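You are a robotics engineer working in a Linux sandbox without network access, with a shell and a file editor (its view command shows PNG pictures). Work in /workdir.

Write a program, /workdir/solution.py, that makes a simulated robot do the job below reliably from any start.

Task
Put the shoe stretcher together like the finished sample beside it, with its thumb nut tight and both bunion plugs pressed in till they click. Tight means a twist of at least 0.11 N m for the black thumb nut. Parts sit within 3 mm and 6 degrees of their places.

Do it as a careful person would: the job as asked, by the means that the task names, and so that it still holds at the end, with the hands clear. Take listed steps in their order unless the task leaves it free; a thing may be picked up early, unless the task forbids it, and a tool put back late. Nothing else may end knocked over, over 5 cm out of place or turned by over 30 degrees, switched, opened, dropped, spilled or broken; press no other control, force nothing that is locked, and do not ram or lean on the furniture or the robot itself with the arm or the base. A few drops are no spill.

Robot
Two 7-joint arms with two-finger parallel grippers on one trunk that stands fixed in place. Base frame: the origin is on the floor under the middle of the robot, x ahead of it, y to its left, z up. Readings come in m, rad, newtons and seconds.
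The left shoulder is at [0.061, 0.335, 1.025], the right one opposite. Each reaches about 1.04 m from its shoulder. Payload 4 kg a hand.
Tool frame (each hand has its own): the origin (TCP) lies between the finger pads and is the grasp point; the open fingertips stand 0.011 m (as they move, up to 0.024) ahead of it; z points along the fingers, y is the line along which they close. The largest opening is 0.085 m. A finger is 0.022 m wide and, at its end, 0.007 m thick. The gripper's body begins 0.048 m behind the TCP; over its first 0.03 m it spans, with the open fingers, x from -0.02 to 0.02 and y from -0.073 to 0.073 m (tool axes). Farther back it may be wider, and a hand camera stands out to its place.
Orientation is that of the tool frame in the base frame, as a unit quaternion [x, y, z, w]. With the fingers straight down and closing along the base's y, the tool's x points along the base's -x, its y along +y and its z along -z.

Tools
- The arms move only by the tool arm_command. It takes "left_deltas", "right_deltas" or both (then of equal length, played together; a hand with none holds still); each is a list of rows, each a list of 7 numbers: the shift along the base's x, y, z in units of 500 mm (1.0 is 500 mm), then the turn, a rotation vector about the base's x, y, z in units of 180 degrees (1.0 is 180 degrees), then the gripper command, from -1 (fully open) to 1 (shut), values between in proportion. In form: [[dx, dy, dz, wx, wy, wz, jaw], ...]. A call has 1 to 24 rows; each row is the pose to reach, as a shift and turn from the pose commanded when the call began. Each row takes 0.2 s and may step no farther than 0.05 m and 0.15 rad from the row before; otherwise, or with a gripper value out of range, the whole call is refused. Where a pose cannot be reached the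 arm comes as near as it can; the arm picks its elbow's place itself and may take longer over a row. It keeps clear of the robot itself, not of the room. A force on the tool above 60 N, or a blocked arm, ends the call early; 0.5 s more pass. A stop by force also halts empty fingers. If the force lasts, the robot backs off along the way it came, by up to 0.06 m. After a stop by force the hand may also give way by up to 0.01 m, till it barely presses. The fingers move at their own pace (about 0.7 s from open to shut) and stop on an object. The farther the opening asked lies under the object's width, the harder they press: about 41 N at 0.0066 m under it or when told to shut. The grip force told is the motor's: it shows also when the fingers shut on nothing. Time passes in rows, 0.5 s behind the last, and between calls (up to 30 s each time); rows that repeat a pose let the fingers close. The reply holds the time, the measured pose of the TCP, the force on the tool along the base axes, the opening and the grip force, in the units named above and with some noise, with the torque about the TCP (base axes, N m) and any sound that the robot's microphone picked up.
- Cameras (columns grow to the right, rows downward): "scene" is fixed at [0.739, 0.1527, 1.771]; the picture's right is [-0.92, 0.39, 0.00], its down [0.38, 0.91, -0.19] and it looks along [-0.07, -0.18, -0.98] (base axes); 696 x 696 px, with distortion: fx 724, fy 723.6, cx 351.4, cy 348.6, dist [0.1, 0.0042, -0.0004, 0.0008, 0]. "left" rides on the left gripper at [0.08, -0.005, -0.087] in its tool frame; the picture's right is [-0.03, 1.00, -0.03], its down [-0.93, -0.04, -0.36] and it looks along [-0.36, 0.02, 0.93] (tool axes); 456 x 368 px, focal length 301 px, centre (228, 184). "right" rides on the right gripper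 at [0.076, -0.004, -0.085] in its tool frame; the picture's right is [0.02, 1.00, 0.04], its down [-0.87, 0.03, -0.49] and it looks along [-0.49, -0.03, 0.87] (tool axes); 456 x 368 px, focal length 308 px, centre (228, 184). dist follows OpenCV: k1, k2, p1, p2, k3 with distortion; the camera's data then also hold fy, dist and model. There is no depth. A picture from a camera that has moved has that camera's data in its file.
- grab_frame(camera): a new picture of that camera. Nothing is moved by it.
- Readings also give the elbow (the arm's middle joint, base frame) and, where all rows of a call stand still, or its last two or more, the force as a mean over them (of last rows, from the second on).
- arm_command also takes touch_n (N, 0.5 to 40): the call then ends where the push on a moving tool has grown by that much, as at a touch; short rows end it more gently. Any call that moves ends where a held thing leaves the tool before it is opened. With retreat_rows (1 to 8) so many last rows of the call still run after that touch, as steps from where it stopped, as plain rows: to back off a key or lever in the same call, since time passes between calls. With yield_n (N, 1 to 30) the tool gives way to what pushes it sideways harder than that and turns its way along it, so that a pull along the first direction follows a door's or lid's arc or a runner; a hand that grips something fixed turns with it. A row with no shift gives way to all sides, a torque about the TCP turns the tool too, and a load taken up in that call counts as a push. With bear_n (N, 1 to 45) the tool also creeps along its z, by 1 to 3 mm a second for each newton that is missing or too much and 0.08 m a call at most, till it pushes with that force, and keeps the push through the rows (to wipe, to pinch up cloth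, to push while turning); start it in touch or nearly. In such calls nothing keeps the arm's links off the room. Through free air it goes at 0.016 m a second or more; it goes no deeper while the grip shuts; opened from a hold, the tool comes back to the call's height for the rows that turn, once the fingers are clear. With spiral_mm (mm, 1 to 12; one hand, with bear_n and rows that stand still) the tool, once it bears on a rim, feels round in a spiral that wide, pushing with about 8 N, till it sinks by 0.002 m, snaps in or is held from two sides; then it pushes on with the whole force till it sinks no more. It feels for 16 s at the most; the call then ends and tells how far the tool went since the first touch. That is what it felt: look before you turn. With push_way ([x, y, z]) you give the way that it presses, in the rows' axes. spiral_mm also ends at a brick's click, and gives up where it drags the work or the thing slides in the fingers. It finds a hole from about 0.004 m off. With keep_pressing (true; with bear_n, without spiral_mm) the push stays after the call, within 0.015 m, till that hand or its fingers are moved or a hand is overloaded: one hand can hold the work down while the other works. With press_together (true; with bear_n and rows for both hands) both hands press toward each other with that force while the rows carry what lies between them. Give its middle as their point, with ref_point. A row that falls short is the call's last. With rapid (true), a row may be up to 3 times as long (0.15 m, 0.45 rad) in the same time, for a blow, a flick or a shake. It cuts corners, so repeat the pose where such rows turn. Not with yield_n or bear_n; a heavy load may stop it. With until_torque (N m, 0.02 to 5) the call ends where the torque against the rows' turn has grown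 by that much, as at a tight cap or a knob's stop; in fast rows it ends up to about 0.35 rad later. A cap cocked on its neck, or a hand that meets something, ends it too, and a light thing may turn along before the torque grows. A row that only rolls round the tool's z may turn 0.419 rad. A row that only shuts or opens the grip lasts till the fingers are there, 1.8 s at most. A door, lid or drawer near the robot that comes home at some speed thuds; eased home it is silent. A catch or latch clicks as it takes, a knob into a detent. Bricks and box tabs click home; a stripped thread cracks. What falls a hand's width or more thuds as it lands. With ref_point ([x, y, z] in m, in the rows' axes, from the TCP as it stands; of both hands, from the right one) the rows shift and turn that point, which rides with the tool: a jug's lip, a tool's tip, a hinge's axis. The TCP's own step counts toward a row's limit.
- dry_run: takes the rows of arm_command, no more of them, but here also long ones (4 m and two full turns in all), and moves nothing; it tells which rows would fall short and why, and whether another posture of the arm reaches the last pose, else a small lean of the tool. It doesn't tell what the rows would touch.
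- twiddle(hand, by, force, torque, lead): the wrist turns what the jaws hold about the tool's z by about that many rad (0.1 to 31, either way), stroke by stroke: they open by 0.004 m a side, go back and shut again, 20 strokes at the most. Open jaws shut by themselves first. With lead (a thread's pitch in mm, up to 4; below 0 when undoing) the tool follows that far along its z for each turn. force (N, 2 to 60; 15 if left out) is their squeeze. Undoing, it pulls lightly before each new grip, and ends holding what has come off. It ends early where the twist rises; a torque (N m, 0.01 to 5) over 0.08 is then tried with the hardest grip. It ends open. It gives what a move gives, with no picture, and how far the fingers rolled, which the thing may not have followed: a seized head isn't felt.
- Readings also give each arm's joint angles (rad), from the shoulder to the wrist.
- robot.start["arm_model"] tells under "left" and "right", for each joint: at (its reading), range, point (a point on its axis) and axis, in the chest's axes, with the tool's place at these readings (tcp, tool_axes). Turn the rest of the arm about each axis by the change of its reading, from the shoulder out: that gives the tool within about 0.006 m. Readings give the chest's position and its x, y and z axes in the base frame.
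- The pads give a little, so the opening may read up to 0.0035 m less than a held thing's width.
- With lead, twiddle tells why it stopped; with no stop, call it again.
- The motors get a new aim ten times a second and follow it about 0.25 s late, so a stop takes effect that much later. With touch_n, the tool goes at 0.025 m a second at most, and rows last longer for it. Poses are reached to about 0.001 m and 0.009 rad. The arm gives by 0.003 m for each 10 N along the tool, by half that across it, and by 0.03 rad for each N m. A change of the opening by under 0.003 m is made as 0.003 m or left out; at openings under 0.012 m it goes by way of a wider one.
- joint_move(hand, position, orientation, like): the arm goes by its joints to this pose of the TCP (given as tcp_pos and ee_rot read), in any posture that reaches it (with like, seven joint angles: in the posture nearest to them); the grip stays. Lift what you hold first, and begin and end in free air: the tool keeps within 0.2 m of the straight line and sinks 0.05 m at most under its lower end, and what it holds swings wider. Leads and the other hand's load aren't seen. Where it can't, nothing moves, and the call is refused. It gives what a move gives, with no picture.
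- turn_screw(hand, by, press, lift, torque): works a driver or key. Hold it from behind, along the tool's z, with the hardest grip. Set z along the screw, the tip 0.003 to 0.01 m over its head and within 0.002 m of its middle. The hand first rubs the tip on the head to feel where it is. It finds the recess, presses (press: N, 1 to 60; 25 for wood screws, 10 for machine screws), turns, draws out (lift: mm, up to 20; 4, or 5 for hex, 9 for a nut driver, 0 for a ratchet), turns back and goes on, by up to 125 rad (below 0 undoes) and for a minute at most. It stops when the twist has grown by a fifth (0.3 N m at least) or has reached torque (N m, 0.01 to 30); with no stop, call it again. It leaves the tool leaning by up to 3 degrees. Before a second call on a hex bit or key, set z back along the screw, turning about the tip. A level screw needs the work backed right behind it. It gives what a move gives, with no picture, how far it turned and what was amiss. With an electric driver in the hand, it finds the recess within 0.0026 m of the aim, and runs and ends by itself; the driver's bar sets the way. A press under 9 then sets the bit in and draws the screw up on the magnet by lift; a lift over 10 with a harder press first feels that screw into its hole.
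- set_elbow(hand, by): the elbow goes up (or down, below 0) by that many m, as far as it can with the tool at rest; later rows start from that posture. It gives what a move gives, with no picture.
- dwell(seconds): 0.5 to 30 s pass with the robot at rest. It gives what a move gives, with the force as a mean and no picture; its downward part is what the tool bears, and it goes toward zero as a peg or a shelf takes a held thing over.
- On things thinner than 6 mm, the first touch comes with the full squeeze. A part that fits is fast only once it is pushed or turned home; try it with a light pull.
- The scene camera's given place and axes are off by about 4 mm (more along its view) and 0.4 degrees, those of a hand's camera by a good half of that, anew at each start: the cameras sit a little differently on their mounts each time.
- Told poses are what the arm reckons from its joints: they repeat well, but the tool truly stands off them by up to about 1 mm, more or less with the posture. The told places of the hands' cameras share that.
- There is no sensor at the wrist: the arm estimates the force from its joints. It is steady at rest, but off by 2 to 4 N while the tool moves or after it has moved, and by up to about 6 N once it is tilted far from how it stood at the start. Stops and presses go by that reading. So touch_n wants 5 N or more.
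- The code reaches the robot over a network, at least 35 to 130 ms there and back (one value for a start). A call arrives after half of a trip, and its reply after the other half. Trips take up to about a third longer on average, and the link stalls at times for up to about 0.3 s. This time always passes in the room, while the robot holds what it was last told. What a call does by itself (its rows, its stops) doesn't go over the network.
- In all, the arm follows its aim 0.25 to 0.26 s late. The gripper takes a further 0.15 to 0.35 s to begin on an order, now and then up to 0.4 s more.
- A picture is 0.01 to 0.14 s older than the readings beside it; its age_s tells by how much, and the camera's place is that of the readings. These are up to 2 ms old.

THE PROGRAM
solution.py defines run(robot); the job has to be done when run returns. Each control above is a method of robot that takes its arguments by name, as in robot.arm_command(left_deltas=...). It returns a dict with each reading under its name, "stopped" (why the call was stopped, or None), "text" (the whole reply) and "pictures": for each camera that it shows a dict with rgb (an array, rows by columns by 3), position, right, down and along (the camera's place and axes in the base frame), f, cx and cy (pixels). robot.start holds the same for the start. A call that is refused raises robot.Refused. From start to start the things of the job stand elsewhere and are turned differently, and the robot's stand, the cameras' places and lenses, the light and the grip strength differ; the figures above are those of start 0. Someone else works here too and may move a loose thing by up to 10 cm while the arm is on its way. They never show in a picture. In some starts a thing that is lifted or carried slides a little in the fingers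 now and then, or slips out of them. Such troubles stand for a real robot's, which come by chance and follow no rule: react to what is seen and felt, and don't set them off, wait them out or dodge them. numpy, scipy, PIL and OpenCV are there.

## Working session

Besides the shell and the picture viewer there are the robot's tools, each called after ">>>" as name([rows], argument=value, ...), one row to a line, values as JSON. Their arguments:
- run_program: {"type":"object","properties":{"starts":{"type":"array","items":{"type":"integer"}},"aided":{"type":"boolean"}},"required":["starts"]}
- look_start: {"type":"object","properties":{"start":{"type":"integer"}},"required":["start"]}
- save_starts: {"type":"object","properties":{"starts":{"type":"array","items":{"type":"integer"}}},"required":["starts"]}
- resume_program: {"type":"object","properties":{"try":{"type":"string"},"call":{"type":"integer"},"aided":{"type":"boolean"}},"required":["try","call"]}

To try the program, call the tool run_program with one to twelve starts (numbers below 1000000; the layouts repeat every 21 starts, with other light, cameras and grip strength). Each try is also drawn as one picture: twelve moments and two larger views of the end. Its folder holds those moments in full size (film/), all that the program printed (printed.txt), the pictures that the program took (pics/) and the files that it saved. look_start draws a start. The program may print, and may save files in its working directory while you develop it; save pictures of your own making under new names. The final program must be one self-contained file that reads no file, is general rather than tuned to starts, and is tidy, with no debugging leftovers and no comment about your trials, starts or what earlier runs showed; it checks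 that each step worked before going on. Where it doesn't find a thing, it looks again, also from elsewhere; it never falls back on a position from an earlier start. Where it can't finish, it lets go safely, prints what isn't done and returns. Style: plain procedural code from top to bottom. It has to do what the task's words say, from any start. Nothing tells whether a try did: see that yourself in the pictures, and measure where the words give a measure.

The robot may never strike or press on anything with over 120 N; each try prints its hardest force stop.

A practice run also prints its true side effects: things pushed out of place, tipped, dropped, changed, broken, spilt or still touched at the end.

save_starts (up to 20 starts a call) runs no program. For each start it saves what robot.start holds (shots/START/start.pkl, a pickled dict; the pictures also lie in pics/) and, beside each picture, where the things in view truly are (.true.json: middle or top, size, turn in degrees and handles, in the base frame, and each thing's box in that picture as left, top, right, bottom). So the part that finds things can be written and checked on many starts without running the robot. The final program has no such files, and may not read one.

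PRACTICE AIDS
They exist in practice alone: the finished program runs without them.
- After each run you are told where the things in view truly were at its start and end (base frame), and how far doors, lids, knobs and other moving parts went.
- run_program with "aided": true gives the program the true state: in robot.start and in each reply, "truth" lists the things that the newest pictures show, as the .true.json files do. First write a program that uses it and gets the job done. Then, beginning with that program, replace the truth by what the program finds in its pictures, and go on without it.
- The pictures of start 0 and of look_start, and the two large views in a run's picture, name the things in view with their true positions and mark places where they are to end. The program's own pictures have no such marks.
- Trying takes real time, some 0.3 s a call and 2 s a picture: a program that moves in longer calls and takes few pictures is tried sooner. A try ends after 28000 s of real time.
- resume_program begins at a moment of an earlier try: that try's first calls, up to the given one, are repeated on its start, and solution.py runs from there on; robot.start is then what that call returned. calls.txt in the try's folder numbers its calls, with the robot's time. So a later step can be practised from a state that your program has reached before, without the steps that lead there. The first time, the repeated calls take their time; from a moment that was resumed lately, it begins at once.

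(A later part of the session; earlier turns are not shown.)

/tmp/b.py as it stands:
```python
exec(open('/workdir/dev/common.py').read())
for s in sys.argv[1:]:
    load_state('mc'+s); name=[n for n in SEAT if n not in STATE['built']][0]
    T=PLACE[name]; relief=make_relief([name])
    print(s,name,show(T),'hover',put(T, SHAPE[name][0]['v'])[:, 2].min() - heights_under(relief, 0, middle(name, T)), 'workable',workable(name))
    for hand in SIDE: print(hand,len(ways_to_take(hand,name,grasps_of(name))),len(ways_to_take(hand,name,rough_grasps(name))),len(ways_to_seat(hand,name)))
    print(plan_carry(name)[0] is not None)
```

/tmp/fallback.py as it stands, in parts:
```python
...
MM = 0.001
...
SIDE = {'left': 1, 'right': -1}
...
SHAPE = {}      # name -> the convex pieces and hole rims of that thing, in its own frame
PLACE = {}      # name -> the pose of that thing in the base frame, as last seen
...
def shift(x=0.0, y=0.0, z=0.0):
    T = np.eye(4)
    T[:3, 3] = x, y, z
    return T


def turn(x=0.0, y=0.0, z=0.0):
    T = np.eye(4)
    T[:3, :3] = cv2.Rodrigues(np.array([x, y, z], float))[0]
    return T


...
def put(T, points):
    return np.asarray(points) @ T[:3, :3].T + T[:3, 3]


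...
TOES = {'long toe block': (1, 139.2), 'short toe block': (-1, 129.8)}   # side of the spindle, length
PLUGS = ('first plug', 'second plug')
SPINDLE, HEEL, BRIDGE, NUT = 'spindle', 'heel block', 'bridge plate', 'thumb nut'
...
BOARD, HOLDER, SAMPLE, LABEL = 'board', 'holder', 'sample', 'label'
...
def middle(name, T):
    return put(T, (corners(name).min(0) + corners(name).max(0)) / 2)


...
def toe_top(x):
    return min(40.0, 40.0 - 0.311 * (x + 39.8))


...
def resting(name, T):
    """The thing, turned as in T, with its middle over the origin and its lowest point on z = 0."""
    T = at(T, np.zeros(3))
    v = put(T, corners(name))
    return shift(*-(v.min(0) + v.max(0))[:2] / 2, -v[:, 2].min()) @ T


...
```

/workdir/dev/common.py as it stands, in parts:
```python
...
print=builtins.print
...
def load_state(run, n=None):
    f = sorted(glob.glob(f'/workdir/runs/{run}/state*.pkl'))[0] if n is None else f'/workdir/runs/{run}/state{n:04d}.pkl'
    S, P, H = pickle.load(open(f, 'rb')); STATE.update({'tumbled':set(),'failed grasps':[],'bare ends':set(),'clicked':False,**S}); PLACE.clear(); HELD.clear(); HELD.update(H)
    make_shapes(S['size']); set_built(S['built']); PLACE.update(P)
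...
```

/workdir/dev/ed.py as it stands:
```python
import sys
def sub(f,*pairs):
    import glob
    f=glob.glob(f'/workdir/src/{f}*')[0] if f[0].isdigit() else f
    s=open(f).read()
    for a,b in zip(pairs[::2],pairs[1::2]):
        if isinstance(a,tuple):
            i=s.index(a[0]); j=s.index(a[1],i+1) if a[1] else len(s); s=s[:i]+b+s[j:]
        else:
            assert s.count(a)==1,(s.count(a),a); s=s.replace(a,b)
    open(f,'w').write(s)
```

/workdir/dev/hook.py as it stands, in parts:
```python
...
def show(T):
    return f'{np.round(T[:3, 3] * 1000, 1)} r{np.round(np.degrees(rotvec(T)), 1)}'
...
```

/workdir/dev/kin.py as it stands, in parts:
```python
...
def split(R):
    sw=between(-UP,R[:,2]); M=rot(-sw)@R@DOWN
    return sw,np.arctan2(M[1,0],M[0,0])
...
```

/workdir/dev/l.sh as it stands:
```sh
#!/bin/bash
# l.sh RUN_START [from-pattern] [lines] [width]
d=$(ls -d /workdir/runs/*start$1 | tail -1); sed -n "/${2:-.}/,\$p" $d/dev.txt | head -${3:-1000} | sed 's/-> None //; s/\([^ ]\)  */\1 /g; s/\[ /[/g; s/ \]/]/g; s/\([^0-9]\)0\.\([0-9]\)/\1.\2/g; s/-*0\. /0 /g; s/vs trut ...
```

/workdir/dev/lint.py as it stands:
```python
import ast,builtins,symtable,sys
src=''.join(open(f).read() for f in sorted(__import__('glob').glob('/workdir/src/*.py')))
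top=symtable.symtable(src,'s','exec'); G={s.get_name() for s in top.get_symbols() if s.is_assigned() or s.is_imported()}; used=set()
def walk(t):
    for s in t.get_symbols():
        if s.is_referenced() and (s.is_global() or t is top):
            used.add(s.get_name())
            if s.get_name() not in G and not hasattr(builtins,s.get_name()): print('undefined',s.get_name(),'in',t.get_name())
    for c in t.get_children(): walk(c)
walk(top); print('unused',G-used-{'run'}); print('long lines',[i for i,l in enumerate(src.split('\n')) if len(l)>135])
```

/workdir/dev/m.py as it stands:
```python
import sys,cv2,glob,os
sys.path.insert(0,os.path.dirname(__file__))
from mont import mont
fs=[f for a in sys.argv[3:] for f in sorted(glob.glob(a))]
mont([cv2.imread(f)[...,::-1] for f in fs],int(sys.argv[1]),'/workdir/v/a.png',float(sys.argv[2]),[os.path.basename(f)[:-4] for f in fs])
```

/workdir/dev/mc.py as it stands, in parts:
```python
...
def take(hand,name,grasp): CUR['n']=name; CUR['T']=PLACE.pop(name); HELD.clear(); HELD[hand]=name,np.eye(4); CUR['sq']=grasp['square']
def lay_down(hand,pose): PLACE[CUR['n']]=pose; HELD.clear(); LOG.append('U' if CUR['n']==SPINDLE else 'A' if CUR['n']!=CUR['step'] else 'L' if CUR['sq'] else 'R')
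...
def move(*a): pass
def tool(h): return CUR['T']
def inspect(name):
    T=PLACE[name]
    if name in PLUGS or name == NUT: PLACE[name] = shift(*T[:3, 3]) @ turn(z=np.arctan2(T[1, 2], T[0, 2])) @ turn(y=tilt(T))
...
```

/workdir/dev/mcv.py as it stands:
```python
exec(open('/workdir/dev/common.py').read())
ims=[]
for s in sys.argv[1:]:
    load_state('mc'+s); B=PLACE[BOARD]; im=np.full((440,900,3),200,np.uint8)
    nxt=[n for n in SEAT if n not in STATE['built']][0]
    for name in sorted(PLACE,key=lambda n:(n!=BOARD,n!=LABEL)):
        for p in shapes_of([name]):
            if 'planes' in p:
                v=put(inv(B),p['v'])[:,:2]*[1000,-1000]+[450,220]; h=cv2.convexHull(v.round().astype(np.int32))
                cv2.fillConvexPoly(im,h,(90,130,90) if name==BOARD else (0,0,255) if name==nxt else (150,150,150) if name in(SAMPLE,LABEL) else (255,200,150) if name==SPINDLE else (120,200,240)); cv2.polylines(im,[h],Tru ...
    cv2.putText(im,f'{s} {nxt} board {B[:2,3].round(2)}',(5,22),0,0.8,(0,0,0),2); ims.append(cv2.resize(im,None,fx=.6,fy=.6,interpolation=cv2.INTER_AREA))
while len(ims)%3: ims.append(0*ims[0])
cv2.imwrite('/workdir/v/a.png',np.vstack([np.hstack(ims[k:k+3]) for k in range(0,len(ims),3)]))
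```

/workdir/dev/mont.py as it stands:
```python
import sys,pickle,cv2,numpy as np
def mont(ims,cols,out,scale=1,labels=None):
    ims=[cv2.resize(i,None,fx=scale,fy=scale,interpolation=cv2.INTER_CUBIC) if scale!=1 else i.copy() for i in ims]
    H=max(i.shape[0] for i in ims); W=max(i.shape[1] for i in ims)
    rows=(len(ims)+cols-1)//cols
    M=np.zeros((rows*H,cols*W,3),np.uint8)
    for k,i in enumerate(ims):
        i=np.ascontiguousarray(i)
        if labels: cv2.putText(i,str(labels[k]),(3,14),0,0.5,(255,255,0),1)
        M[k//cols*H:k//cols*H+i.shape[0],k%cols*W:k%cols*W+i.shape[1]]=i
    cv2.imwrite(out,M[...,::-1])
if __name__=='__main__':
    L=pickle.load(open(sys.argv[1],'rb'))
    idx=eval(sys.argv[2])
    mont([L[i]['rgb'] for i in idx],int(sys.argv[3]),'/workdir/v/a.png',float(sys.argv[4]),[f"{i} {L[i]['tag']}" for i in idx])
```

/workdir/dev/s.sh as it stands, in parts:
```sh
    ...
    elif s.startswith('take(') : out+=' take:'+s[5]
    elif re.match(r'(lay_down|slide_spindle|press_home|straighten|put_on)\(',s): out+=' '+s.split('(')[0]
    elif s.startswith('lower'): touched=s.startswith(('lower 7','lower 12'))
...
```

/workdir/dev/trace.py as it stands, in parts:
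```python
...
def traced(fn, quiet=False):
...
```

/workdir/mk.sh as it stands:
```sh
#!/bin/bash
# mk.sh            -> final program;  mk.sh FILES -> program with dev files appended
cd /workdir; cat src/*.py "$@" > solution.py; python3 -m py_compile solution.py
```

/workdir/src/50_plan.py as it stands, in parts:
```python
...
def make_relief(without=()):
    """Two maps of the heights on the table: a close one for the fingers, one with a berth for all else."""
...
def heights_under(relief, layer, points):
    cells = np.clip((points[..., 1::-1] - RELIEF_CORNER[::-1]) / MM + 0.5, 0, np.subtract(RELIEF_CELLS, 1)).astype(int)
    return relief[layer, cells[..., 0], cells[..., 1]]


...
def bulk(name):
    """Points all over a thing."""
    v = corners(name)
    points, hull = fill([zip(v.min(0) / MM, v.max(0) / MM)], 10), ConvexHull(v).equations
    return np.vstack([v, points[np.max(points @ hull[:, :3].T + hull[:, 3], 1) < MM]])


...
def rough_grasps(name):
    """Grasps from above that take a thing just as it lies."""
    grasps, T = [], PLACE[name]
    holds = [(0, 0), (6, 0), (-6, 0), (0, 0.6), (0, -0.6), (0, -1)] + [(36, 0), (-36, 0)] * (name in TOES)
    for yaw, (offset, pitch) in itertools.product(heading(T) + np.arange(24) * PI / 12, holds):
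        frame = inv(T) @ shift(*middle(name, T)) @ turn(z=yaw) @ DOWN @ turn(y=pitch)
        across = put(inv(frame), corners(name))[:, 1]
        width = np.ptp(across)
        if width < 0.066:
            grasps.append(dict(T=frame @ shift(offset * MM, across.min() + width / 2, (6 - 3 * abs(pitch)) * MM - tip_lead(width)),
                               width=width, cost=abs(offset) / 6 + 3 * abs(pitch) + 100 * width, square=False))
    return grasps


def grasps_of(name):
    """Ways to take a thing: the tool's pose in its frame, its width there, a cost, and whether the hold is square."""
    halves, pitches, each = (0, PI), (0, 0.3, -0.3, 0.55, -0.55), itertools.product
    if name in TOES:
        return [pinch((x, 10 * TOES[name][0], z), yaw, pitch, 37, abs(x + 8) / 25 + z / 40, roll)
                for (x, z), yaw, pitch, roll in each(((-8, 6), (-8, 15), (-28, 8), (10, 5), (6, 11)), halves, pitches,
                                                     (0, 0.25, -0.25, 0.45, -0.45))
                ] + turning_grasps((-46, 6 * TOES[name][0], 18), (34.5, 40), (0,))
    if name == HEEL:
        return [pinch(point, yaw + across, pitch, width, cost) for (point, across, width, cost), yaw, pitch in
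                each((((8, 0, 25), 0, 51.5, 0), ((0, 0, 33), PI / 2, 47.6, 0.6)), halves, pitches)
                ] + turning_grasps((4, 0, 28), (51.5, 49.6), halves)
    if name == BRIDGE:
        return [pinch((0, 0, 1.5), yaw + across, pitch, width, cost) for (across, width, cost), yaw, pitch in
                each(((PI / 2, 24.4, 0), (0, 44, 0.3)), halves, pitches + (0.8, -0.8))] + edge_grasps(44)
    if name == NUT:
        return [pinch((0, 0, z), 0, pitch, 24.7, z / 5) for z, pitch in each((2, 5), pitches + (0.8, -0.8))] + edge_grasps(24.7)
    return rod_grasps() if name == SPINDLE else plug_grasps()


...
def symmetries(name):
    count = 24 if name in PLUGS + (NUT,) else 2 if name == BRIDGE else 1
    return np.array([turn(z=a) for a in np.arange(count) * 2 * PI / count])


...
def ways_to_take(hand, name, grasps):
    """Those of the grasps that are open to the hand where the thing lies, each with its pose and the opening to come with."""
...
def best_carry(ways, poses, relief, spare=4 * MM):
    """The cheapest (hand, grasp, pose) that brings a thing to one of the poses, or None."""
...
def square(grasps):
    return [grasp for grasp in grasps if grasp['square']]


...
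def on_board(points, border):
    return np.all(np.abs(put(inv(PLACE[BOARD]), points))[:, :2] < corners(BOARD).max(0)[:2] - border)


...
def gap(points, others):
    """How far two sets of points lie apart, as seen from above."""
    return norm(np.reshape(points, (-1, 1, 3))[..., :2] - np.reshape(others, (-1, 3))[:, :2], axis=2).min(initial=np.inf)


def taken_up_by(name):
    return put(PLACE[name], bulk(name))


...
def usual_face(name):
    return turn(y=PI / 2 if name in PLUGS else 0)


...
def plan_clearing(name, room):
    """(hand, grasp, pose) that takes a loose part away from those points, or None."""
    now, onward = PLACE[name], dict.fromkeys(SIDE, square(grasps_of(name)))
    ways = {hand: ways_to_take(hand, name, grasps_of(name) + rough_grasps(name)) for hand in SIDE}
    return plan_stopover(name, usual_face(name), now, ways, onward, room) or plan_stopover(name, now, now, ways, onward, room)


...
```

```bash
cd /workdir && python3 dev/mcv.py 10160; python3 /tmp/b.py 10160; ./mk.sh; python3 dev/lint.py; cat dev/awkward.py; sed -n 1,200p runs/042_start730002/calls.txt | awk 'NR>110 && NR<150' | tr '\n' ';'
```

```text
10160 bridge plate [662.2  64.4 734.4] r[  0.    0.  -54.7] hover -1.600068544327371e-08 workable True
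left 0 0 27
right 0 0 30
False
unused set()
long lines []

# ---- test: small parts end up in awkward places
DONE = set(); _bring = bring
def forget(name, where):
    STATE['last seen'][name] = where; PLACE.pop(name, None); STATE['tumbled'].add(name)
    raise Trouble(f'TEST {name} lost')
def bring(name):
    rng = np.random.default_rng(int(abs(PLACE[BOARD][1, 3]) * 1e7) + len(DONE))
    if name in DONE or name in BLOCKS: return _bring(name)
    DONE.add(name); inspect(name); first = PLACE[name]
    ways = {hand: ways_to_take(hand, name, grasps_of(name)) for hand in SIDE}
    mode = rng.random()
    if name in (BRIDGE, NUT) and mode < 0.55:
        faces = [turn(y=s * PI / 2) @ turn(z=a) for a in ([0] if name == NUT or rng.random() < 0.7 else [PI / 2]) for s in (1, -1)]
        carry = plan_stopover(name, faces[0], first, ways) or plan_stopover(name, faces[1], first, ways)
        print('  TEST edge', name, carry and show(carry[2]))
        if carry:
            take(carry[0], name, carry[1]); move(carry[0], shift(z=0.02) @ tool(carry[0]), 0.005); lay_down(carry[0], carry[2]); forget(name, first)
    if name == PLUGS[0] and mode < 0.6:
        keep = STATE['bare ends']; STATE['bare ends'] = {1, -1}
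        q = put(PLACE[BOARD], [rng.choice([-1, 1]) * rng.uniform(0.42, 0.47), rng.uniform(-0.1, 0.0), 0])
        poses = [shift(*q[:2], ground(q) + 2 * MM) @ turn(z=a) @ resting(name, usual_face(name)) @ r for a in np.arange(12) * PI / 6 for r in symmetries(name)[::12]]
        STATE['bare ends'] = keep
        carry = best_carry(ways, poses, make_relief([name]))
        print('  TEST far', name, carry and show(carry[2]))
        if carry:
            take(carry[0], name, carry[1]); move(carry[0], shift(z=0.02) @ tool(carry[0]), 0.005); lay_down(carry[0], shift(z=-2 * MM) @ carry[2]); forget(name, first)
    carry, direct = plan_carry(name) if workable(name) else (None, False)
    if not carry: return _bring(name)
    hand = carry[0]; take(hand, name, carry[1]); move(hand, shift(z=0.02) @ tool(hand), 0.005)
    path = line_to(hand, shift(z=0.025) @ carry[2] @ carry[1]['T'], 0.01)
    travel(hand, path[int(rng.uniform(0.3, 0.95) * len(path))])
    where = tool(hand) @ HELD.pop(hand)[1]; print('  TEST drop', name, show(where))
    grip(hand, reading(hand, 'gripper_width') + 0.012); call('dwell', seconds=1); forget(name, where)
111 187.7 s arm_command;112 188.9 s arm_command;113 193.5 s arm_command;114 195.3 s arm_command;115 197.3 s arm_command;116 198.7 s arm_command;117 202.9 s arm_command;118 203.1 s grab_frame;119 207.3 s arm_command;120 208.4 s dwell;121 208.5 s grab_frame;122 210.0 s arm_command;123 211.1 s dwell;124 211.2 s grab_frame;125 212.6 s arm_command;126 213.8 s dwell;127 213.8 s grab_frame;128 222.2 s arm_command;129 224.2 s arm_command;130 227.8 s arm_command;131 228.9 s dwell;132 229.0 s grab_frame;133 230.5 s arm_command;134 231.6 s dwell;135 231.7 s grab_frame;136 233.1 s arm_command;137 234.2 s dwell;138 234.3 s grab_frame;139 240.7 s arm_command;140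 240.8 s grab_frame;141 244.5 s arm_command;142 245.6 s dwell;143 245.7 s grab_frame;144 247.2 s arm_command;145 248.3 s dwell;146 248.4 s grab_frame;147 249.7 s arm_command;148 250.8 s dwell;149 250.9 s grab_frame;
```

View /workdir/v/a.png

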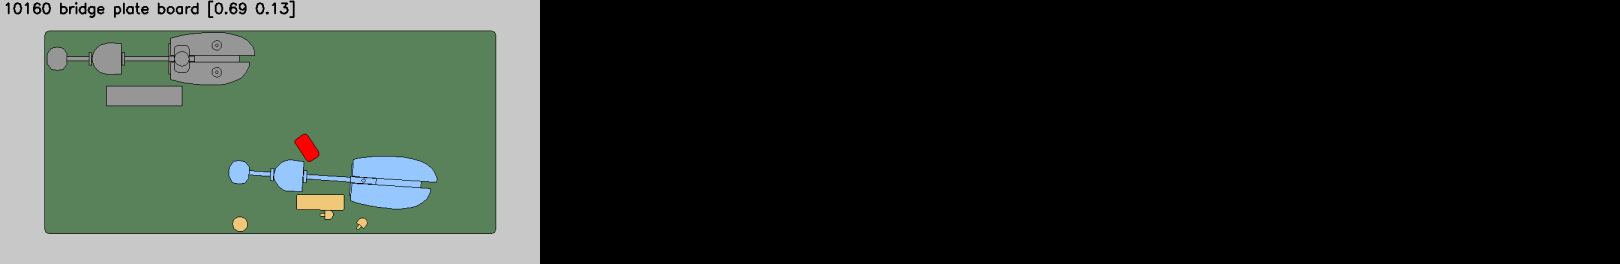

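```bash
cd /workdir && cat > dev/res.py <<'EOF'

_run2 = run
def run(robot):
    robot.start['pictures'] = {h: robot.grab_frame(camera=h)['pictures'][h] for h in SIDE}
    _run2(robot)
EOF
./mk.sh dev/hook.py dev/trace.py dev/res.py; export OMP_NUM_THREADS=1 OPENBLAS_NUM_THREADS=1; (nohup nice timeout 3000 python3 dev/mc.py "range(400,1000)" > /tmp/mc1.txt 2>&1 &)
```

```text
(no output)
```

>>> resume_program(try="042_start730002", call=139)

```text
start 730002: the program ran to its end; ended at 1755 s after 818 calls; force stops 0; side effects: none; picture: runs/044_start730002/film.png
truly, at the start (base frame, m): stretcher spindle middle [0.749, 0.02, 0.766], turned -90.0 degrees; long toe block middle [0.783, -0.242, 0.754], turned 47.0 degrees; short toe block middle [0.687, -0.264, 0.754], turned -124.0 degrees; brass bridge plate middle [0.632, 0.167, 0.739], turned 93.0 degrees; heel block middle [0.643, 0.321, 0.759], turned -108.0 degrees; black thumb nut middle [0.597, 0.091, 0.741], turned -158.0 degrees; white bunion plug middle [0.61, -0.013, 0.742], turned -176.0 degrees; white bunion plug middle [0.66, -0.172, 0.742], turned -24.0 degrees; stretcher work board middle [0.735, 0.017, 0.733], turned -89.0 degrees
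truly, at the end (base frame, m): stretcher spindle middle [0.697, 0.031, 0.766], turned -97.0 degrees; long toe block middle [0.707, -0.081, 0.758], turned -97.0 degrees; short toe block middle [0.66, -0.071, 0.758], turned -97.0 degrees; brass bridge plate middle [0.689, -0.03, 0.781], turned 83.0 degrees; heel block middle [0.703, 0.09, 0.759], turned -97.0 degrees; black thumb nut middle [0.689, -0.03, 0.792], turned -37.0 degrees; white bunion plug middle [0.704, -0.087, 0.768], turned -40.0 degrees; white bunion plug middle [0.661, -0.083, 0.768], turned -28.0 degrees
truly, parts that move: white left trainer tongue turns from 0 (shut) to 150 (open) degrees: 105.2 at the start, 105.2 to 105.2 on the way, 105.2 at the end
long toe block: the fingers missed the short toe block and shut to 27.6 mm
bridge plate: the bridge plate has slipped out of the left hand
The shoe stretcher is put together.
END calls 815 clock 1755.2 real 1968
```

```bash
cd /workdir && dev/l.sh 730002 "fit_part" 34 170; cat /tmp/mc1.txt | wc -l; grep -h "FAIL" /tmp/mc1.txt; grep -A8 Trace /tmp/mc1.txt
```

```text
fit_part(long) #19 t=276.1
 note_missing() -> .
 inspect(long) #20 t=276.1
  measure(long) -> ([758.7 -239.4 734.7] r[0 0 63.3], .8937, 1) share .90 moved [1.6 -.5 .5] r[.1 -.1 -.4] o007
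  measure(long) -> ([758.7 -239.4 734.7] r[0 0 63.3], .8935, 1) share .90 moved [-2.2 -1. .1] r[.1 -.1 .1] o008
 inspect -> .
 inspect(short) #29 t=293.0
  measure(short) -> ([689.1 -276.5 735.1] r[0 0 -121.4], .8786, 1) share .88 moved [.1 .1 0.] r[0 0 .3] o009
  measure(short) -> ([689.1 -276.5 735.1] r[0 0 -121.4], .8771, 1) share .88 moved [.1 .1 0.] r[0 0 .3] o010
 inspect -> .
 plan_stopover(short, [0 0 0.] r[0 0 0.], [689.1 -276.5 735.1] r[0 0 -121.4]) -> (right, G<[-7.8 -17.7 44.3] r[0 175.5 40.2] c4.0 o59>, [617.1 -215.4 734.3] r[0 0 -89.4])
 take(right, short, G<[-7.8 -17.7 44.3] r[0 175.5 40.2] c4.0 o59>) #38 t=303.5
  lower 8N -> False left [-.1 0 .3] dF [-.3 1.9 2.] #53
 take -> RAISED share .89 moved [.1 -.6 -.4] r[0 0 -.3] o011
fit_part -> RAISED
long: the fingers missed the short toe and shut to 27.6 mm
clear_hands() #54 t=326.6
fit_part(long) #56 t=333.1
 forget_moved() -long
 note_missing() -> . +long [803. -252.]
 inspect(long) #57 t=333.1
  measure(long) -> ([804. -250 734.9] r[0 0 79.8], .9218, 1) share .92 moved [.1 -.1 -.2] r[0 0 -.2] o012
  measure(long) -> ([804. -250 734.9] r[0 0 79.8], .9204, 1) share .92 moved [.1 -.1 -.2] r[0 0 -.2] o013
 inspect -> .
 plan_stopover(long, [0 0 0.] r[0 0 0.], [804. -250 734.9] r[0 0 79.8]) -> (right, G<[-12.2 9.8 29.4] r[0 148.5 0.] c1.6 o54>, [598.3 -260.9 734.3] r[0 0 -89.4])
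 take(right, long, G<[-12.2 9.8 29.4] r[0 148.5 0.] c1.6 o54>) #67 t=347.9
  lower 8N -> False left [.2 .7 -.7] dF [.1 .4 1.] #81
 take share .80 moved [.4 .8 0.] r[0 0 .7] o014
 lay_down(right, [598.3 -260.9 734.3] r[0 0 -89.4]) #85 t=381.0
  lower 6N -> True left [-.5 -.3 8.8] dF [-.4 -.3 2.8] #89
fit_part -> False
fit_part(long) #92 t=397.3
 note_missing() -> .
 inspect(long) #95 t=403.8
203
455 031_start300031 first plug R.SR....dSSSSSSSS FAIL first plug loop 46
484 030_start300010 short toe block R.dSSSSSSSS FAIL short toe block loop 45
532 030_start300010 second plug R.SR....R.dSSSSSSSS FAIL second plug loop 48
```

```bash
cd /workdir && pkill -f dev/mc.py; python3 dev/mcv.py 455 484 532; cp v/a.png v/b.png; python3 dev/m.py 2 0.7 runs/044_start730002/o010* runs/044_start730002/o011*; python3 -c "
import cv2,numpy as np
a=cv2.imread('v/a.png');b=cv2.imread('v/b.png');b=cv2.resize(b,(a.shape[1],b.shape[0]*a.shape[1]//b.shape[1]));cv2.imwrite('v/a.png',np.vstack([a,b]))"
```

```text
(no output)
```

View /workdir/v/a.png

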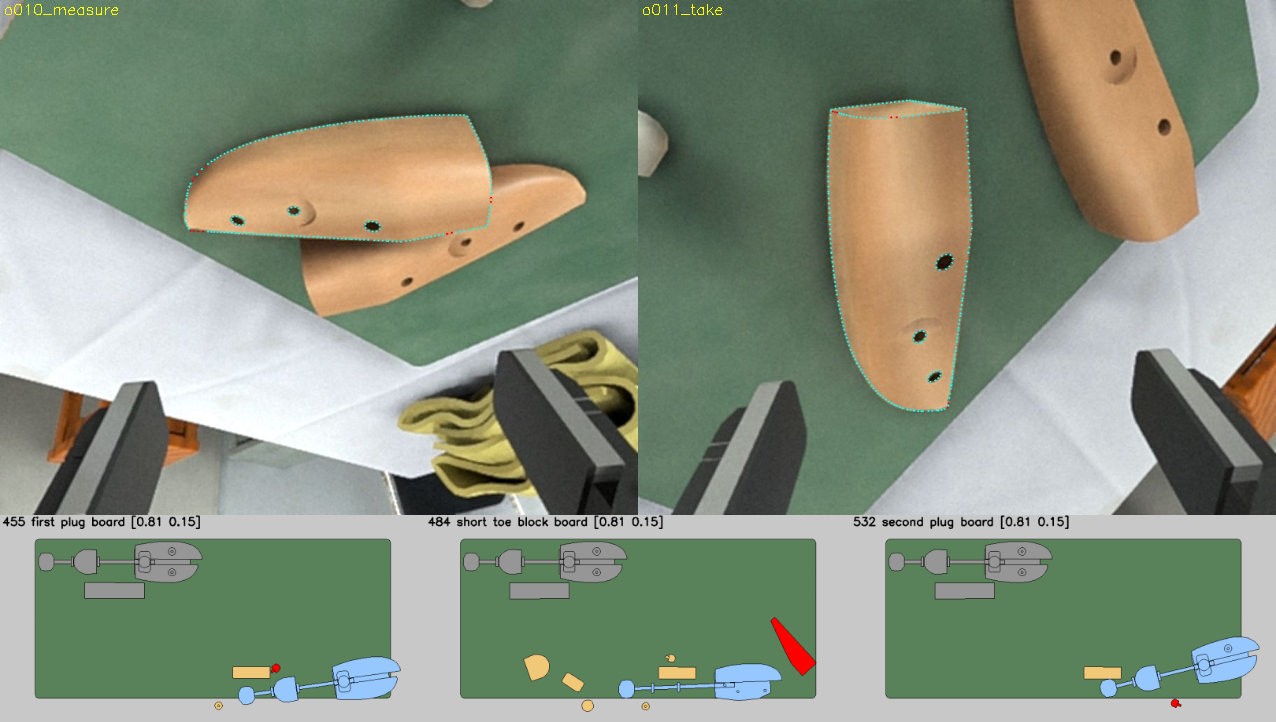

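```bash
cd /workdir && python3 - <<'EOF'
exec(open('dev/ed.py').read())
sub('50','''(0, 0.25, -0.25, 0.45, -0.45))
''','''(0, 0.25, -0.25, 0.45, -0.45)) if z + 37 * abs(roll) < toe_top(x) - 7
''')
EOF
python3 /tmp/b.py 455 484 532 x; python3 - <<'EOF'
exec(open('/workdir/dev/common.py').read())
load_state('mcx'); c=plan_clearing('short toe block',taken_up_by('long toe block')); print(c and (c[0],show(c[1]['T']),c[1]['width'],c[1]['cost'],show(c[2])))
EOF
grep -h "take(.*toe" runs/0[234]*/dev.txt | sed 's/.*G<\[\([^]]*\)\].* o\([0-9]*\)>.*/\1/' | awk '{y=$2<0?-$2:$2; if (y<8.5||y>11.5) print $1,$2,$3}' | tr '\n' ';'
```

```text
455 first plug [715.6   7.1 732.9] r[ 33.1  85.5 -33.1] hover -1.1472979233317915e-08 workable True
left 0 0 0
right 0 0 6
False
484 short toe block [ 809.9 -178.7  734.6] r[-83.9 -38.4  38.4] hover 6.528534157723698e-09 workable True
left 0 0 8
right 0 2 20
False
532 second plug [ 657.5 -110.7  722.1] r[-56.1  76.7  56.1] hover -1.4728265940178176e-08 workable True
left 0 0 1
right 0 4 9
False
x long toe block [ 758.5 -239.4  734.9] r[-0.   0.  63.4] hover 0.000712107042206922 workable True
left 0 0 4
right 0 0 24
False
('right', '[ -7.8 -17.7  35.5] r[  0.  175.5  40.2]', np.float64(0.04151969946835111), np.float64(5.952210530458191), '[ 617.  -215.2  734.2] r[ -0.    0.  -89.5]')
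-8.6 5.6 34.1;-8.1 -18. 44.7;-8.1 -18. 44.7;-8.1 -18. 44.7;-7.8 14.2 33.;-8. -14.4 33.1;-38.5 6.2 3.8;-8.6 5.6 34.1;-36.4 -5.9 2.6;-8.6 5.6 34.1;-12.1 -5.6 33.7;-8.7 5.6 34.1;-12.1 -5.6 33.7;-8.7 5.7 34.1;-12.1 -5.7 33.7;-8.1 5.6 33.1;-38.1 -6.1 3.6;-8.6 5.6 34.1;-12.1 -5.6 33.7;-7.8 -17.7 44.3;
```

```bash
cd /workdir && cat > dev/crowd.py <<'EOF'

# ---- test: a neighbour is laid so close that the next part cannot be gripped
DONE = set(); _bring = bring
def bring(name):
    other = {'long toe block': 'short toe block', 'short toe block': HEEL, BRIDGE: NUT, PLUGS[0]: PLUGS[1]}.get(name)
    if name in DONE or not other or other not in PLACE: return _bring(name)
    DONE.add(name); inspect(name); inspect(other); rng = np.random.default_rng(1)
    ways = {hand: square(ways_to_take(hand, other, grasps_of(other))) for hand in SIDE}
    relief, now, best = make_relief([other]), PLACE[other], None
    edge = np.vstack([np.linspace(a, b, int(norm(b - a) / (3 * MM)) + 2) for p in SHAPE[other] for a, b in zip(p['a'], p['b'])])
    for _ in range(120):
        d, R = turn(z=rng.uniform(0, 6.3))[:3, 0], turn(z=rng.uniform(0, 6.3)) @ resting(other, usual_face(other))
        for k in range(8, 160, 2):
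            T = shift(*(middle(name, PLACE[name]) + k * MM * d)[:2], PLACE[BOARD][2, 3]) @ R
            if heights_under(relief, 0, put(T, edge)).max() < PLACE[BOARD][2, 3] + 2 * MM and gap(put(T, bulk(other)), taken_up_by(name)) > 3 * MM: break
        carry = on_board(put(T, edge), 0.01) and best_carry(ways, shift(z=2 * MM) @ T @ symmetries(other)[::12], relief)
        if carry:
            PLACE[other] = T; n = sum(len(ways_to_take(h, name, grasps_of(name) + rough_grasps(name))) for h in SIDE); PLACE[other] = now
            if best is None or n < best[0]: best = n, carry
            if n == 0: break
    if not best: return _bring(name)
    print('  TEST crowd', name, best[0]); hand, grasp, pose = best[1]
    take(hand, other, grasp); move(hand, shift(z=0.02) @ tool(hand), 0.005); lay_down(hand, shift(z=-2 * MM) @ pose)
for fn in 'put_away make_room'.split(): traced(fn)
EOF
./mk.sh dev/hook.py dev/trace.py dev/crowd.py; sed -i 's/(lay_down|slide_spindle|/(lay_down|put_away|make_room|slide_spindle|/' dev/s.sh
```

```text
(no output)
```

>>> run_program(starts=[730002,730003,730005,730007,730010,730012])

```text
start 730002: the program ran to its end; ended at 1924 s after 1060 calls; force stops 0; side effects: none; picture: runs/045_start730002/film.png
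truly, at the start (base frame, m): stretcher spindle middle [0.749, 0.02, 0.766], turned -90.0 degrees; long toe block middle [0.783, -0.242, 0.754], turned 47.0 degrees; short toe block middle [0.687, -0.264, 0.754], turned -124.0 degrees; brass bridge plate middle [0.632, 0.167, 0.739], turned 93.0 degrees; heel block middle [0.643, 0.321, 0.759], turned -108.0 degrees; black thumb nut middle [0.597, 0.091, 0.741], turned -158.0 degrees; white bunion plug middle [0.61, -0.013, 0.742], turned -176.0 degrees; white bunion plug middle [0.66, -0.172, 0.742], turned -24.0 degrees; stretcher work board middle [0.735, 0.017, 0.733], turned -89.0 degrees
truly, at the end (base frame, m): stretcher spindle middle [0.701, 0.021, 0.766], turned -94.0 degrees; long toe block middle [0.717, -0.091, 0.758], turned -94.0 degrees; short toe block middle [0.67, -0.082, 0.758], turned -94.0 degrees; brass bridge plate middle [0.697, -0.04, 0.781], turned 86.0 degrees; heel block middle [0.705, 0.082, 0.759], turned -94.0 degrees; black thumb nut middle [0.697, -0.039, 0.792], turned 64.0 degrees; white bunion plug middle [0.714, -0.097, 0.768], turned -63.0 degrees; white bunion plug middle [0.671, -0.094, 0.768], turned -97.0 degrees
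truly, parts that move: white left trainer tongue turns from 0 (shut) to 150 (open) degrees: 105.2 at the start, 105.2 to 105.2 on the way, 105.2 at the end
The shoe stretcher is put together.
END calls 1060 clock 1923.9 real 2254

start 730003: the program ran to its end; ended at 1765 s after 979 calls; force stops 0; side effects: none; picture: runs/045_start730003/film.png
truly, at the start (base frame, m): stretcher spindle middle [0.746, -0.082, 0.758], turned -105.0 degrees; long toe block middle [0.762, -0.333, 0.746], turned 61.0 degrees; short toe block middle [0.663, -0.312, 0.746], turned -82.0 degrees; brass bridge plate middle [0.643, 0.095, 0.731], turned 176.0 degrees; heel block middle [0.695, 0.202, 0.751], turned 44.0 degrees; black thumb nut middle [0.709, 0.054, 0.733], turned -84.0 degrees; white bunion plug middle [0.652, -0.069, 0.734], turned 151.0 degrees; white bunion plug middle [0.657, -0.189, 0.734], turned -132.0 degrees
truly, at the end (base frame, m): stretcher spindle middle [0.728, -0.146, 0.758], turned -89.0 degrees; long toe block middle [0.754, -0.256, 0.75], turned -89.0 degrees; short toe block middle [0.706, -0.253, 0.75], turned -88.0 degrees; brass bridge plate middle [0.729, -0.206, 0.774], turned -89.0 degrees; heel block middle [0.726, -0.086, 0.751], turned -89.0 degrees; black thumb nut middle [0.729, -0.207, 0.785], turned -170.0 degrees; white bunion plug middle [0.709, -0.264, 0.76], turned -155.0 degrees; white bunion plug middle [0.752, -0.263, 0.76], turned -17.0 degrees
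truly, parts that move: white left trainer tongue turns from 0 (shut) to 150 (open) degrees: 132 at the start, 132 to 132 on the way, 132 at the end
short toe block: the short toe block has slipped out of the right hand
first plug: the first plug is not where it seemed to be
The shoe stretcher is put together.
END calls 978 clock 1764.9 real 2107

start 730005: the program ran to its end; ended at 2034 s after 1060 calls; force stops 0; side effects: none; picture: runs/045_start730005/film.png
truly, at the start (base frame, m): stretcher spindle middle [0.738, 0.176, 0.763], turned -87.0 degrees; long toe block middle [0.701, -0.09, 0.751], turned 116.0 degrees; short toe block middle [0.848, -0.096, 0.751], turned -19.0 degrees; brass bridge plate middle [0.635, 0.291, 0.734], turned -170.0 degrees; heel block middle [0.58, 0.166, 0.755], turned 82.0 degrees; black thumb nut middle [0.596, 0.321, 0.737], turned -65.0 degrees; white bunion plug middle [0.671, 0.153, 0.738], turned 115.0 degrees; white bunion plug middle [0.601, 0.093, 0.738], turned -119.0 degrees; finished sample stretcher middle [0.849, 0.403, 0.764], turned -84.0 degrees; stretcher work board middle [0.747, 0.194, 0.729], turned -84.0 degrees
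truly, at the end (base frame, m): stretcher spindle middle [0.673, -0.044, 0.763], turned -99.0 degrees; long toe block middle [0.679, -0.161, 0.754], turned -99.0 degrees; short toe block middle [0.631, -0.148, 0.754], turned -100.0 degrees; brass bridge plate middle [0.663, -0.107, 0.779], turned -100.0 degrees; heel block middle [0.683, 0.019, 0.755], turned -99.0 degrees; black thumb nut middle [0.663, -0.106, 0.791], turned 73.0 degrees; white bunion plug middle [0.631, -0.16, 0.765], turned 132.0 degrees; white bunion plug middle [0.676, -0.168, 0.765], turned -155.0 degrees
truly, parts that move: white left trainer tongue turns from 0 (shut) to 150 (open) degrees: 100.2 at the start, 100.2 to 100.2 on the way, 100.2 at the end
long toe block: the fingers missed the long toe block and shut to 50.8 mm
The shoe stretcher is put together.
END calls 1060 clock 2033.8 real 2424

start 730007: the program ran to its end; ended at 2951 s after 1787 calls; force stops 0; side effects: none; picture: runs/045_start730007/film.png
truly, at the start (base frame, m): stretcher spindle middle [0.723, -0.017, 0.753], turned -95.0 degrees; long toe block middle [0.767, -0.287, 0.741], turned 76.0 degrees; short toe block middle [0.657, -0.277, 0.741], turned -75.0 degrees; brass bridge plate middle [0.606, 0.139, 0.726], turned -7.0 degrees; heel block middle [0.69, 0.201, 0.746], turned 144.0 degrees; black thumb nut middle [0.54, -0.023, 0.723], turned -165.0 degrees; white bunion plug middle [0.601, -0.04, 0.734], turned 51.0 degrees; white bunion plug middle [0.565, -0.179, 0.729], turned 171.0 degrees; stretcher work board middle [0.716, 0.014, 0.72], turned -91.0 degrees; finished sample stretcher middle [0.839, 0.203, 0.754], turned -91.0 degrees
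truly, at the end (base frame, m): stretcher spindle middle [0.681, -0.166, 0.753], turned -93.0 degrees; long toe block middle [0.699, -0.278, 0.745], turned -93.0 degrees; short toe block middle [0.651, -0.271, 0.745], turned -94.0 degrees; brass bridge plate middle [0.677, -0.227, 0.769], turned 86.0 degrees; heel block middle [0.684, -0.105, 0.746], turned -93.0 degrees; black thumb nut middle [0.678, -0.227, 0.78], turned -15.0 degrees; white bunion plug middle [0.653, -0.283, 0.757], turned 29.0 degrees; white bunion plug middle [0.696, -0.285, 0.756], turned -164.0 degrees
truly, parts that move: white left trainer tongue turns from 0 (shut) to 150 (open) degrees: 142.9 at the start, 142.9 to 142.9 on the way, 142.9 at the end
long toe block: the short toe block has been moved
short toe block: the fingers missed the short toe block and shut to 47.3 mm
short toe block: the fingers missed the short toe block and shut to 44.4 mm
short toe block: the fingers missed the short toe block and shut to 46.8 mm
short toe block: the fingers missed the short toe block and shut to 43.9 mm
short toe block: the fingers missed the short toe block and shut to 43.9 mm
heel block: the heel block has slid in the fingers
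heel block: the heel block has slid in the fingers
heel block: the heel block has slid in the fingers
heel block: the heel block has slid in the fingers
heel block: the heel block has slid in the fingers
heel block: the heel block does not go on
heel block: the heel block has slipped out of the right hand
heel block: the heel block does not go on
bridge plate: the thumb nut has slipped out of the left hand
The shoe stretcher is put together.
END calls 1785 clock 2950.8 real 3418

start 730010: the program ran to its end; ended at 2195 s after 1183 calls; force stops 0; side effects: none; picture: runs/045_start730010/film.png
truly, at the start (base frame, m): stretcher spindle middle [0.686, 0.087, 0.768], turned -69.0 degrees; long toe block middle [0.637, -0.16, 0.756], turned 33.0 degrees; short toe block middle [0.755, -0.165, 0.756], turned -166.0 degrees; brass bridge plate middle [0.551, 0.247, 0.74], turned -21.0 degrees; heel block middle [0.68, 0.433, 0.761], turned -138.0 degrees; black thumb nut middle [0.532, 0.172, 0.743], turned -61.0 degrees; white bunion plug middle [0.548, 0.029, 0.744], turned -36.0 degrees; white bunion plug middle [0.534, -0.036, 0.744], turned 12.0 degrees; stretcher work board middle [0.686, 0.127, 0.735], turned -88.0 degrees; finished sample stretcher middle [0.801, 0.326, 0.769], turned -88.0 degrees
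truly, at the end (base frame, m): stretcher spindle middle [0.64, 0.0, 0.768], turned -89.0 degrees; long toe block middle [0.667, -0.112, 0.76], turned -89.0 degrees; short toe block middle [0.618, -0.109, 0.76], turned -89.0 degrees; brass bridge plate middle [0.642, -0.062, 0.785], turned -89.0 degrees; heel block middle [0.638, 0.063, 0.761], turned -89.0 degrees; black thumb nut middle [0.642, -0.062, 0.796], turned 161.0 degrees; white bunion plug middle [0.665, -0.119, 0.771], turned -137.0 degrees; white bunion plug middle [0.621, -0.12, 0.771], turned -145.0 degrees
truly, parts that move: white left trainer tongue turns from 0 (shut) to 150 (open) degrees: 133.8 at the start, 133.8 to 133.8 on the way, 133.8 at the end
long toe block: the fingers missed the long toe block and shut to 46.4 mm
long toe block: the fingers missed the long toe block and shut to 46.4 mm
long toe block: the fingers missed the long toe block and shut to 46.4 mm
short toe block: the heel block has slipped out of the left hand
heel block: the heel block has slid in the fingers
bridge plate: the bridge plate has slipped out of the left hand
The shoe stretcher is put together.
END calls 1181 clock 2194.9 real 2549

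start 730012: the program ran to its end; ended at 2147 s after 1131 calls; force stops 0; side effects: none; picture: runs/045_start730012/film.png
truly, at the start (base frame, m): stretcher spindle middle [0.699, 0.021, 0.754], turned -85.0 degrees; long toe block middle [0.654, -0.255, 0.742], turned -165.0 degrees; short toe block middle [0.777, -0.234, 0.742], turned -63.0 degrees; brass bridge plate middle [0.563, 0.169, 0.727], turned 177.0 degrees; heel block middle [0.525, 0.111, 0.747], turned 122.0 degrees; black thumb nut middle [0.542, -0.032, 0.729], turned 46.0 degrees; white bunion plug middle [0.609, -0.02, 0.73], turned 35.0 degrees; white bunion plug middle [0.508, -0.071, 0.719], turned 17.0 degrees; finished sample stretcher middle [0.795, 0.221, 0.756], turned -86.0 degrees; stretcher work board middle [0.687, 0.022, 0.722], turned -86.0 degrees; green brush pot middle [0.843, 0.502, 0.75], turned 110.0 degrees
truly, at the end (base frame, m): stretcher spindle middle [0.676, -0.124, 0.754], turned -90.0 degrees; long toe block middle [0.7, -0.237, 0.746], turned -91.0 degrees; short toe block middle [0.652, -0.232, 0.746], turned -90.0 degrees; brass bridge plate middle [0.676, -0.187, 0.77], turned -90.0 degrees; heel block middle [0.677, -0.062, 0.747], turned -90.0 degrees; black thumb nut middle [0.676, -0.186, 0.781], turned -139.0 degrees; white bunion plug middle [0.698, -0.244, 0.757], turned -49.0 degrees; white bunion plug middle [0.654, -0.244, 0.758], turned 146.0 degrees
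truly, parts that move: white left trainer tongue turns from 0 (shut) to 150 (open) degrees: 130.7 at the start, 130.7 to 130.7 on the way, 130.7 at the end
long toe block: the fingers missed the long toe block and shut to 23.7 mm
long toe block: the fingers missed the long toe block and shut to 22.4 mm
long toe block: the long toe block has slipped out of the right hand
long toe block: the fingers missed the long toe block and shut to 22.7 mm
short toe block: the fingers missed the short toe block and shut to 22.4 mm
The shoe stretcher is put together.
END calls 1130 clock 2147.2 real 2468
```

```bash
cd /workdir && for s in 730005 730007 730010 730012; do echo == $s; dev/l.sh $s . 3000 | awk '/measure\(/{m=$0} /take\(/{t=$0} /fingers missed/{sub(/.*-> /,"",m); sub(/share.*/,"",m); sub(/ t=.*/,"",t); print m, t, $(NF-1)}'; done; grep -h "put_away\|TEST crowd\|make_room" runs/045*/dev.txt | sed 's/ #.*//; s/^ *//' | tr '\n' ';' | cut -c1-1500
```

```text
== 730005
([708.9 -80.4 731.] r[0 0 115.5], .8439, 1)   take(right, long, G<[-38.6 -3.2 32.1] r[178.5 23.5 -0.] c14.3 o83>) #79 50.8
== 730007
([653.2 -225.7 721.8] r[0 0 -75.2], .943, 1)   take(right, short, G<[26.4 -15.2 32.6] r[23.5 178.5 -0.] c12.1 o79>) #220 47.3
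([651.5 -225.7 721.8] r[0 0 -78.9], .9623, 1)   take(right, short, G<[-45.7 -13.7 33.3] r[23.5 -178.5 -0.] c11.8 o76>) #250 44.4
([650 -225.9 722.1] r[0 0 -75.9], .9387, 1)   take(right, short, G<[26.4 -15.2 32.6] r[23.5 178.5 -0.] c14.5 o73>) #281 46.8
([648. -226.1 722.] r[0 0 -79.3], .9578, 1)   take(right, short, G<[-45.7 -13.7 33.3] r[23.5 -178.5 0.] c14.2 o70>) #311 43.9
([646.9 -226.5 721.9] r[0 0 -75.9], .9547, 1)   take(right, short, G<[-45.7 -13.7 33.3] r[23.5 -178.5 0.] c14.2 o70>) #341 43.9
== 730010
([646.8 -166.3 736.5] r[0 0 32.3], .9556, 1)   take(right, long, G<[28.4 -5.1 33.] r[-178.5 23.5 0.] c14.3 o67>) #79 46.4
([647.6 -170.6 736.6] r[0 0 28.], .9536, 1)   take(right, long, G<[28.4 -5.1 33.] r[-178.5 23.5 0.] c12.5 o72>) #105 46.4
([647.3 -175.4 736.4] r[0 0 23.2], .956, 1)   take(right, long, G<[28.4 -5.1 33.] r[-178.5 23.5 0.] c12.1 o78>) #135 46.4
== 730012
([647.8 -246.3 723.7] r[0 0 -164.7], .8754, 1)   take(right, long, G<[31.2 10 36.9] r[0 -180 -0.] c9.7 o55>) #76 23.7
([652.9 -251. 723.8] r[0 0 -158.6], .9064, 1)   take(right, long, G<[31.2 10 36.9] r[0 -180 -0.] c9.7 o55>) #102 22.4
([653.7 -248.8 723.9] r[0 0 -141.], .9134, 1)   take(right, long, G<[31.2 10 36.9] r[0 -180 0.] c9.7 o55>) #163 22.7
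([623.2 -162.8 723.6] r[0 0 112.6], .9136, 1)   take(right, short, G<[26.5 -10 36.9] r[-180 0 0.] c9.7 o55>) #309 22.4
TEST crowd long toe block 0;make_room(long toe block);put_away(short toe block);put_away -> True;TEST crowd short toe block 4;TEST crowd bridge plate 14;TEST crowd first plug 4;TEST crowd long toe block 0;make_room(long toe block);put_away(short toe block);put_away -> True;TEST crowd short toe block 6;TEST crowd bridge plate 14;TEST crowd long toe block 2;TEST crowd short toe block 4;TEST crowd bridge plate 14;TEST crowd first plug 132;TEST crowd long toe block 0;TEST crowd short toe block 4;TEST crowd bridge plate 16;TEST crowd long toe block 1;TEST crowd short toe block 4;TEST crowd bridge plate 4;TEST crowd first plug 0;make_room(first plug);put_away(second plug);put_away -> True;TEST crowd long toe block 5;TEST crowd short toe block 4;TEST crowd bridge plate 22;
```

```bash
cd /workdir && dev/l.sh 730007 "fit_part(heel" 3000 150 | sed '/fit_part(bridge/,$d' | grep "take(\|check_hold\|heel:\|lower 7\|miss" | sed 's/ t=.*//; s/check_hold(\w*)/ch/; s/share //; s/moved //' | head -52
```

```text
 note_missing() -> .
 take(right, heel, G<[11.2 0 46.5] r[0 -148.5 -0.] c1.1 o69>) #474
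  ch .98 [-.2 -.3 -.3] r[0 -.1 .2] o068
  ch .99 [-2.5 .1 -.7] r[0 -2.1 -.1] o069
   miss [-2.2 -1.6 9.8]
  ch .99 [0 0 -0.] r[0 -.1 -0.] o071
   miss [.5 .6 34.5]
  lower 7N -> True left [-.5 .3 20.8] dF [-3. -2.1 1.9] #513
  ch -> RAISED .99 [-1.5 0 -.5] r[0 -1.3 -0.] o073
heel: the heel block has slid in the fingers
 note_missing() -> .
 take(right, heel, G<[11.2 0 46.5] r[0 -148.5 -0.] c.6 o69>) #534
  ch .99 [-.1 0 -.5] r[0 .1 0.] o077
  ch .99 [-1.9 0 -.6] r[0 -1.5 .1] o078
   miss [-1.3 -.2 9.]
  ch .99 [0 0 -0.] r[0 -.1 0.] o080
   miss [-.2 .1 34.4]
  lower 7N -> True left [.2 0 21.4] dF [0 -3.6 1.3] #573
  ch .99 [0 0 0.] r[0 0 0.] o082
   miss [-.2 -1. 18.4]
  ch .99 [0 0 -0.] r[0 0 0.] o084
   miss [0 -1. 33.7]
  lower 7N -> True left [-.7 -.2 23.1] dF [1.7 -1.6 2.9] #583
  ch -> RAISED .30 [-7.6 1.2 -18.3] r[1.2 8.3 -.8] o086
heel: the heel block has slid in the fingers
 note_missing() -> . +heel [678. -219.]
 take(right, heel, G<[11.2 0 46.5] r[0 -148.5 -0.] c.6 o69>) #605
  ch .99 [-.3 -.1 -.4] r[0 -.1 .1] o090
  ch -> RAISED .09 [-10 -.3 -2.7] r[-.1 1.4 .2] o091
heel: the heel block has slid in the fingers
 note_missing() -> .
 take(right, heel, G<[11.2 0 46.5] r[0 -148.5 -0.] c.6 o69>) #654
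  ch -> RAISED .34 [-3.4 -1. -12.8] r[-.9 5.2 .9] o095
heel: the heel block has slid in the fingers
 note_missing() -> .
 take(right, heel, G<[11.2 0 46.5] r[0 -148.5 -0.] c.6 o69>) #694
  ch .99 [-.2 0 -.5] r[0 0 -.2] o099
  ch .99 [0 0 -.1] r[0 0 -0.] o100
   miss [-.9 -2.9 9.4]
  ch .98 [0 0 -0.] r[0 0 -0.] o102
   miss [1. .4 34.6]
  lower 7N -> True left [-1. 0 22.8] dF [-.9 -4.3 .2] #733
  ch .99 [0 0 0.] r[0 0 0.] o104
   miss [.2 -1.1 20.2]
  ch .99 [0 0 -0.] r[0 0 0.] o106
   miss [-.7 -.4 33.5]
  lower 7N -> True left [-1.3 .4 22.4] dF [-2.9 -1. .4] #743
  ch .99 [0 0 0.] r[0 0 -0.] o108
   miss [.1 -.9 19.8]
  ch .99 [0 0 0.] r[0 -.1 0.] o110
   miss [-.5 -1.4 33.7]
  lower 7N -> True left [-1. .1 21.5] dF [-1.8 -.6 1.] #753
```

```bash
cd /workdir && python3 - <<'EOF'
exec(open('dev/ed.py').read())
sub('50',''' + [(36, 0), (-36, 0)] * (name in TOES)''','',"        if width < 0.066:","        if width < (0.05 if name in TOES else 0.066):")
EOF
dev/s.sh 730007 | grep "^(heel" | cut -c1-420; python3 dev/m.py 3 0.62 runs/045_start730007/o089* runs/045_start730007/o105* runs/045_start730007/o091*
```

```text
(heel) #461 take:r put_on <<heel block: the heel block has slid in the fingers>> lay_down
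(heel) #522 take:r put_on m[-0.2 -1. 18.4] <<heel block: the heel block has slid in the fingers>> lay_down
(heel) #593 take:r put_on <<heel block: the heel block has slid in the fingers>> lay_down
(heel) #643 take:r put_on <<heel block: the heel block has slid in the fingers>> lay_down
(heel) #683 take:r put_on m[0.2 -1.1 20.2] m[0.1 -0.9 19.8] m[0.2 -3.1 19.5] m[-2.8 1.4 22.4] m[-0.5 -0.7 21. ] m[-0.7 -1.8 20.5] m[-0.6 -0.2 21.6] <<heel block: the heel block has slid in the fingers>> lay_down
(heel) #810 take:r put_on m[-0. -2. 19.] m[-0.8 -2.4 19. ] m[0.8 -1.9 19.8] m[-1.1 -3. 20.3] m[-0.2 0.2 22.5] m[0. -0.3 22.4] m[0.7 -0. 22.3] m[-0.7 -2.8 20.4] m[0.5 -1.1 22.2] m[-1. 0.5 22.2] <<heel block: the heel block does not go on>> lay_down
(heel) #965 take:r put_on <<heel block: the heel block has slipped out of the right hand>>
(heel) #1010 take:r put_on m[-0.2 -0.8 19. ] m[-0.5 0.2 20.2] m[-0.1 -2.9 18.6] m[-0.2 -4.3 18.4] m[-0.5 0. 22. ] m[-0.3 -3.2 19.7] m[-0. 0.8 22.3] m[-1.2 -0.2 21.7] m[-0.2 -3.4 20.4] m[-1.7 1.8 22.1] <<heel block: the heel block does not go on>> lay_down
(heel) #1158 take:r put_on m[-0.7 -0.6 -1.2] OFF [-0.2 0.6 -0.1] r[0.4 0.1 0.3] s0.84  <<The heel block is in its place.>>
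```

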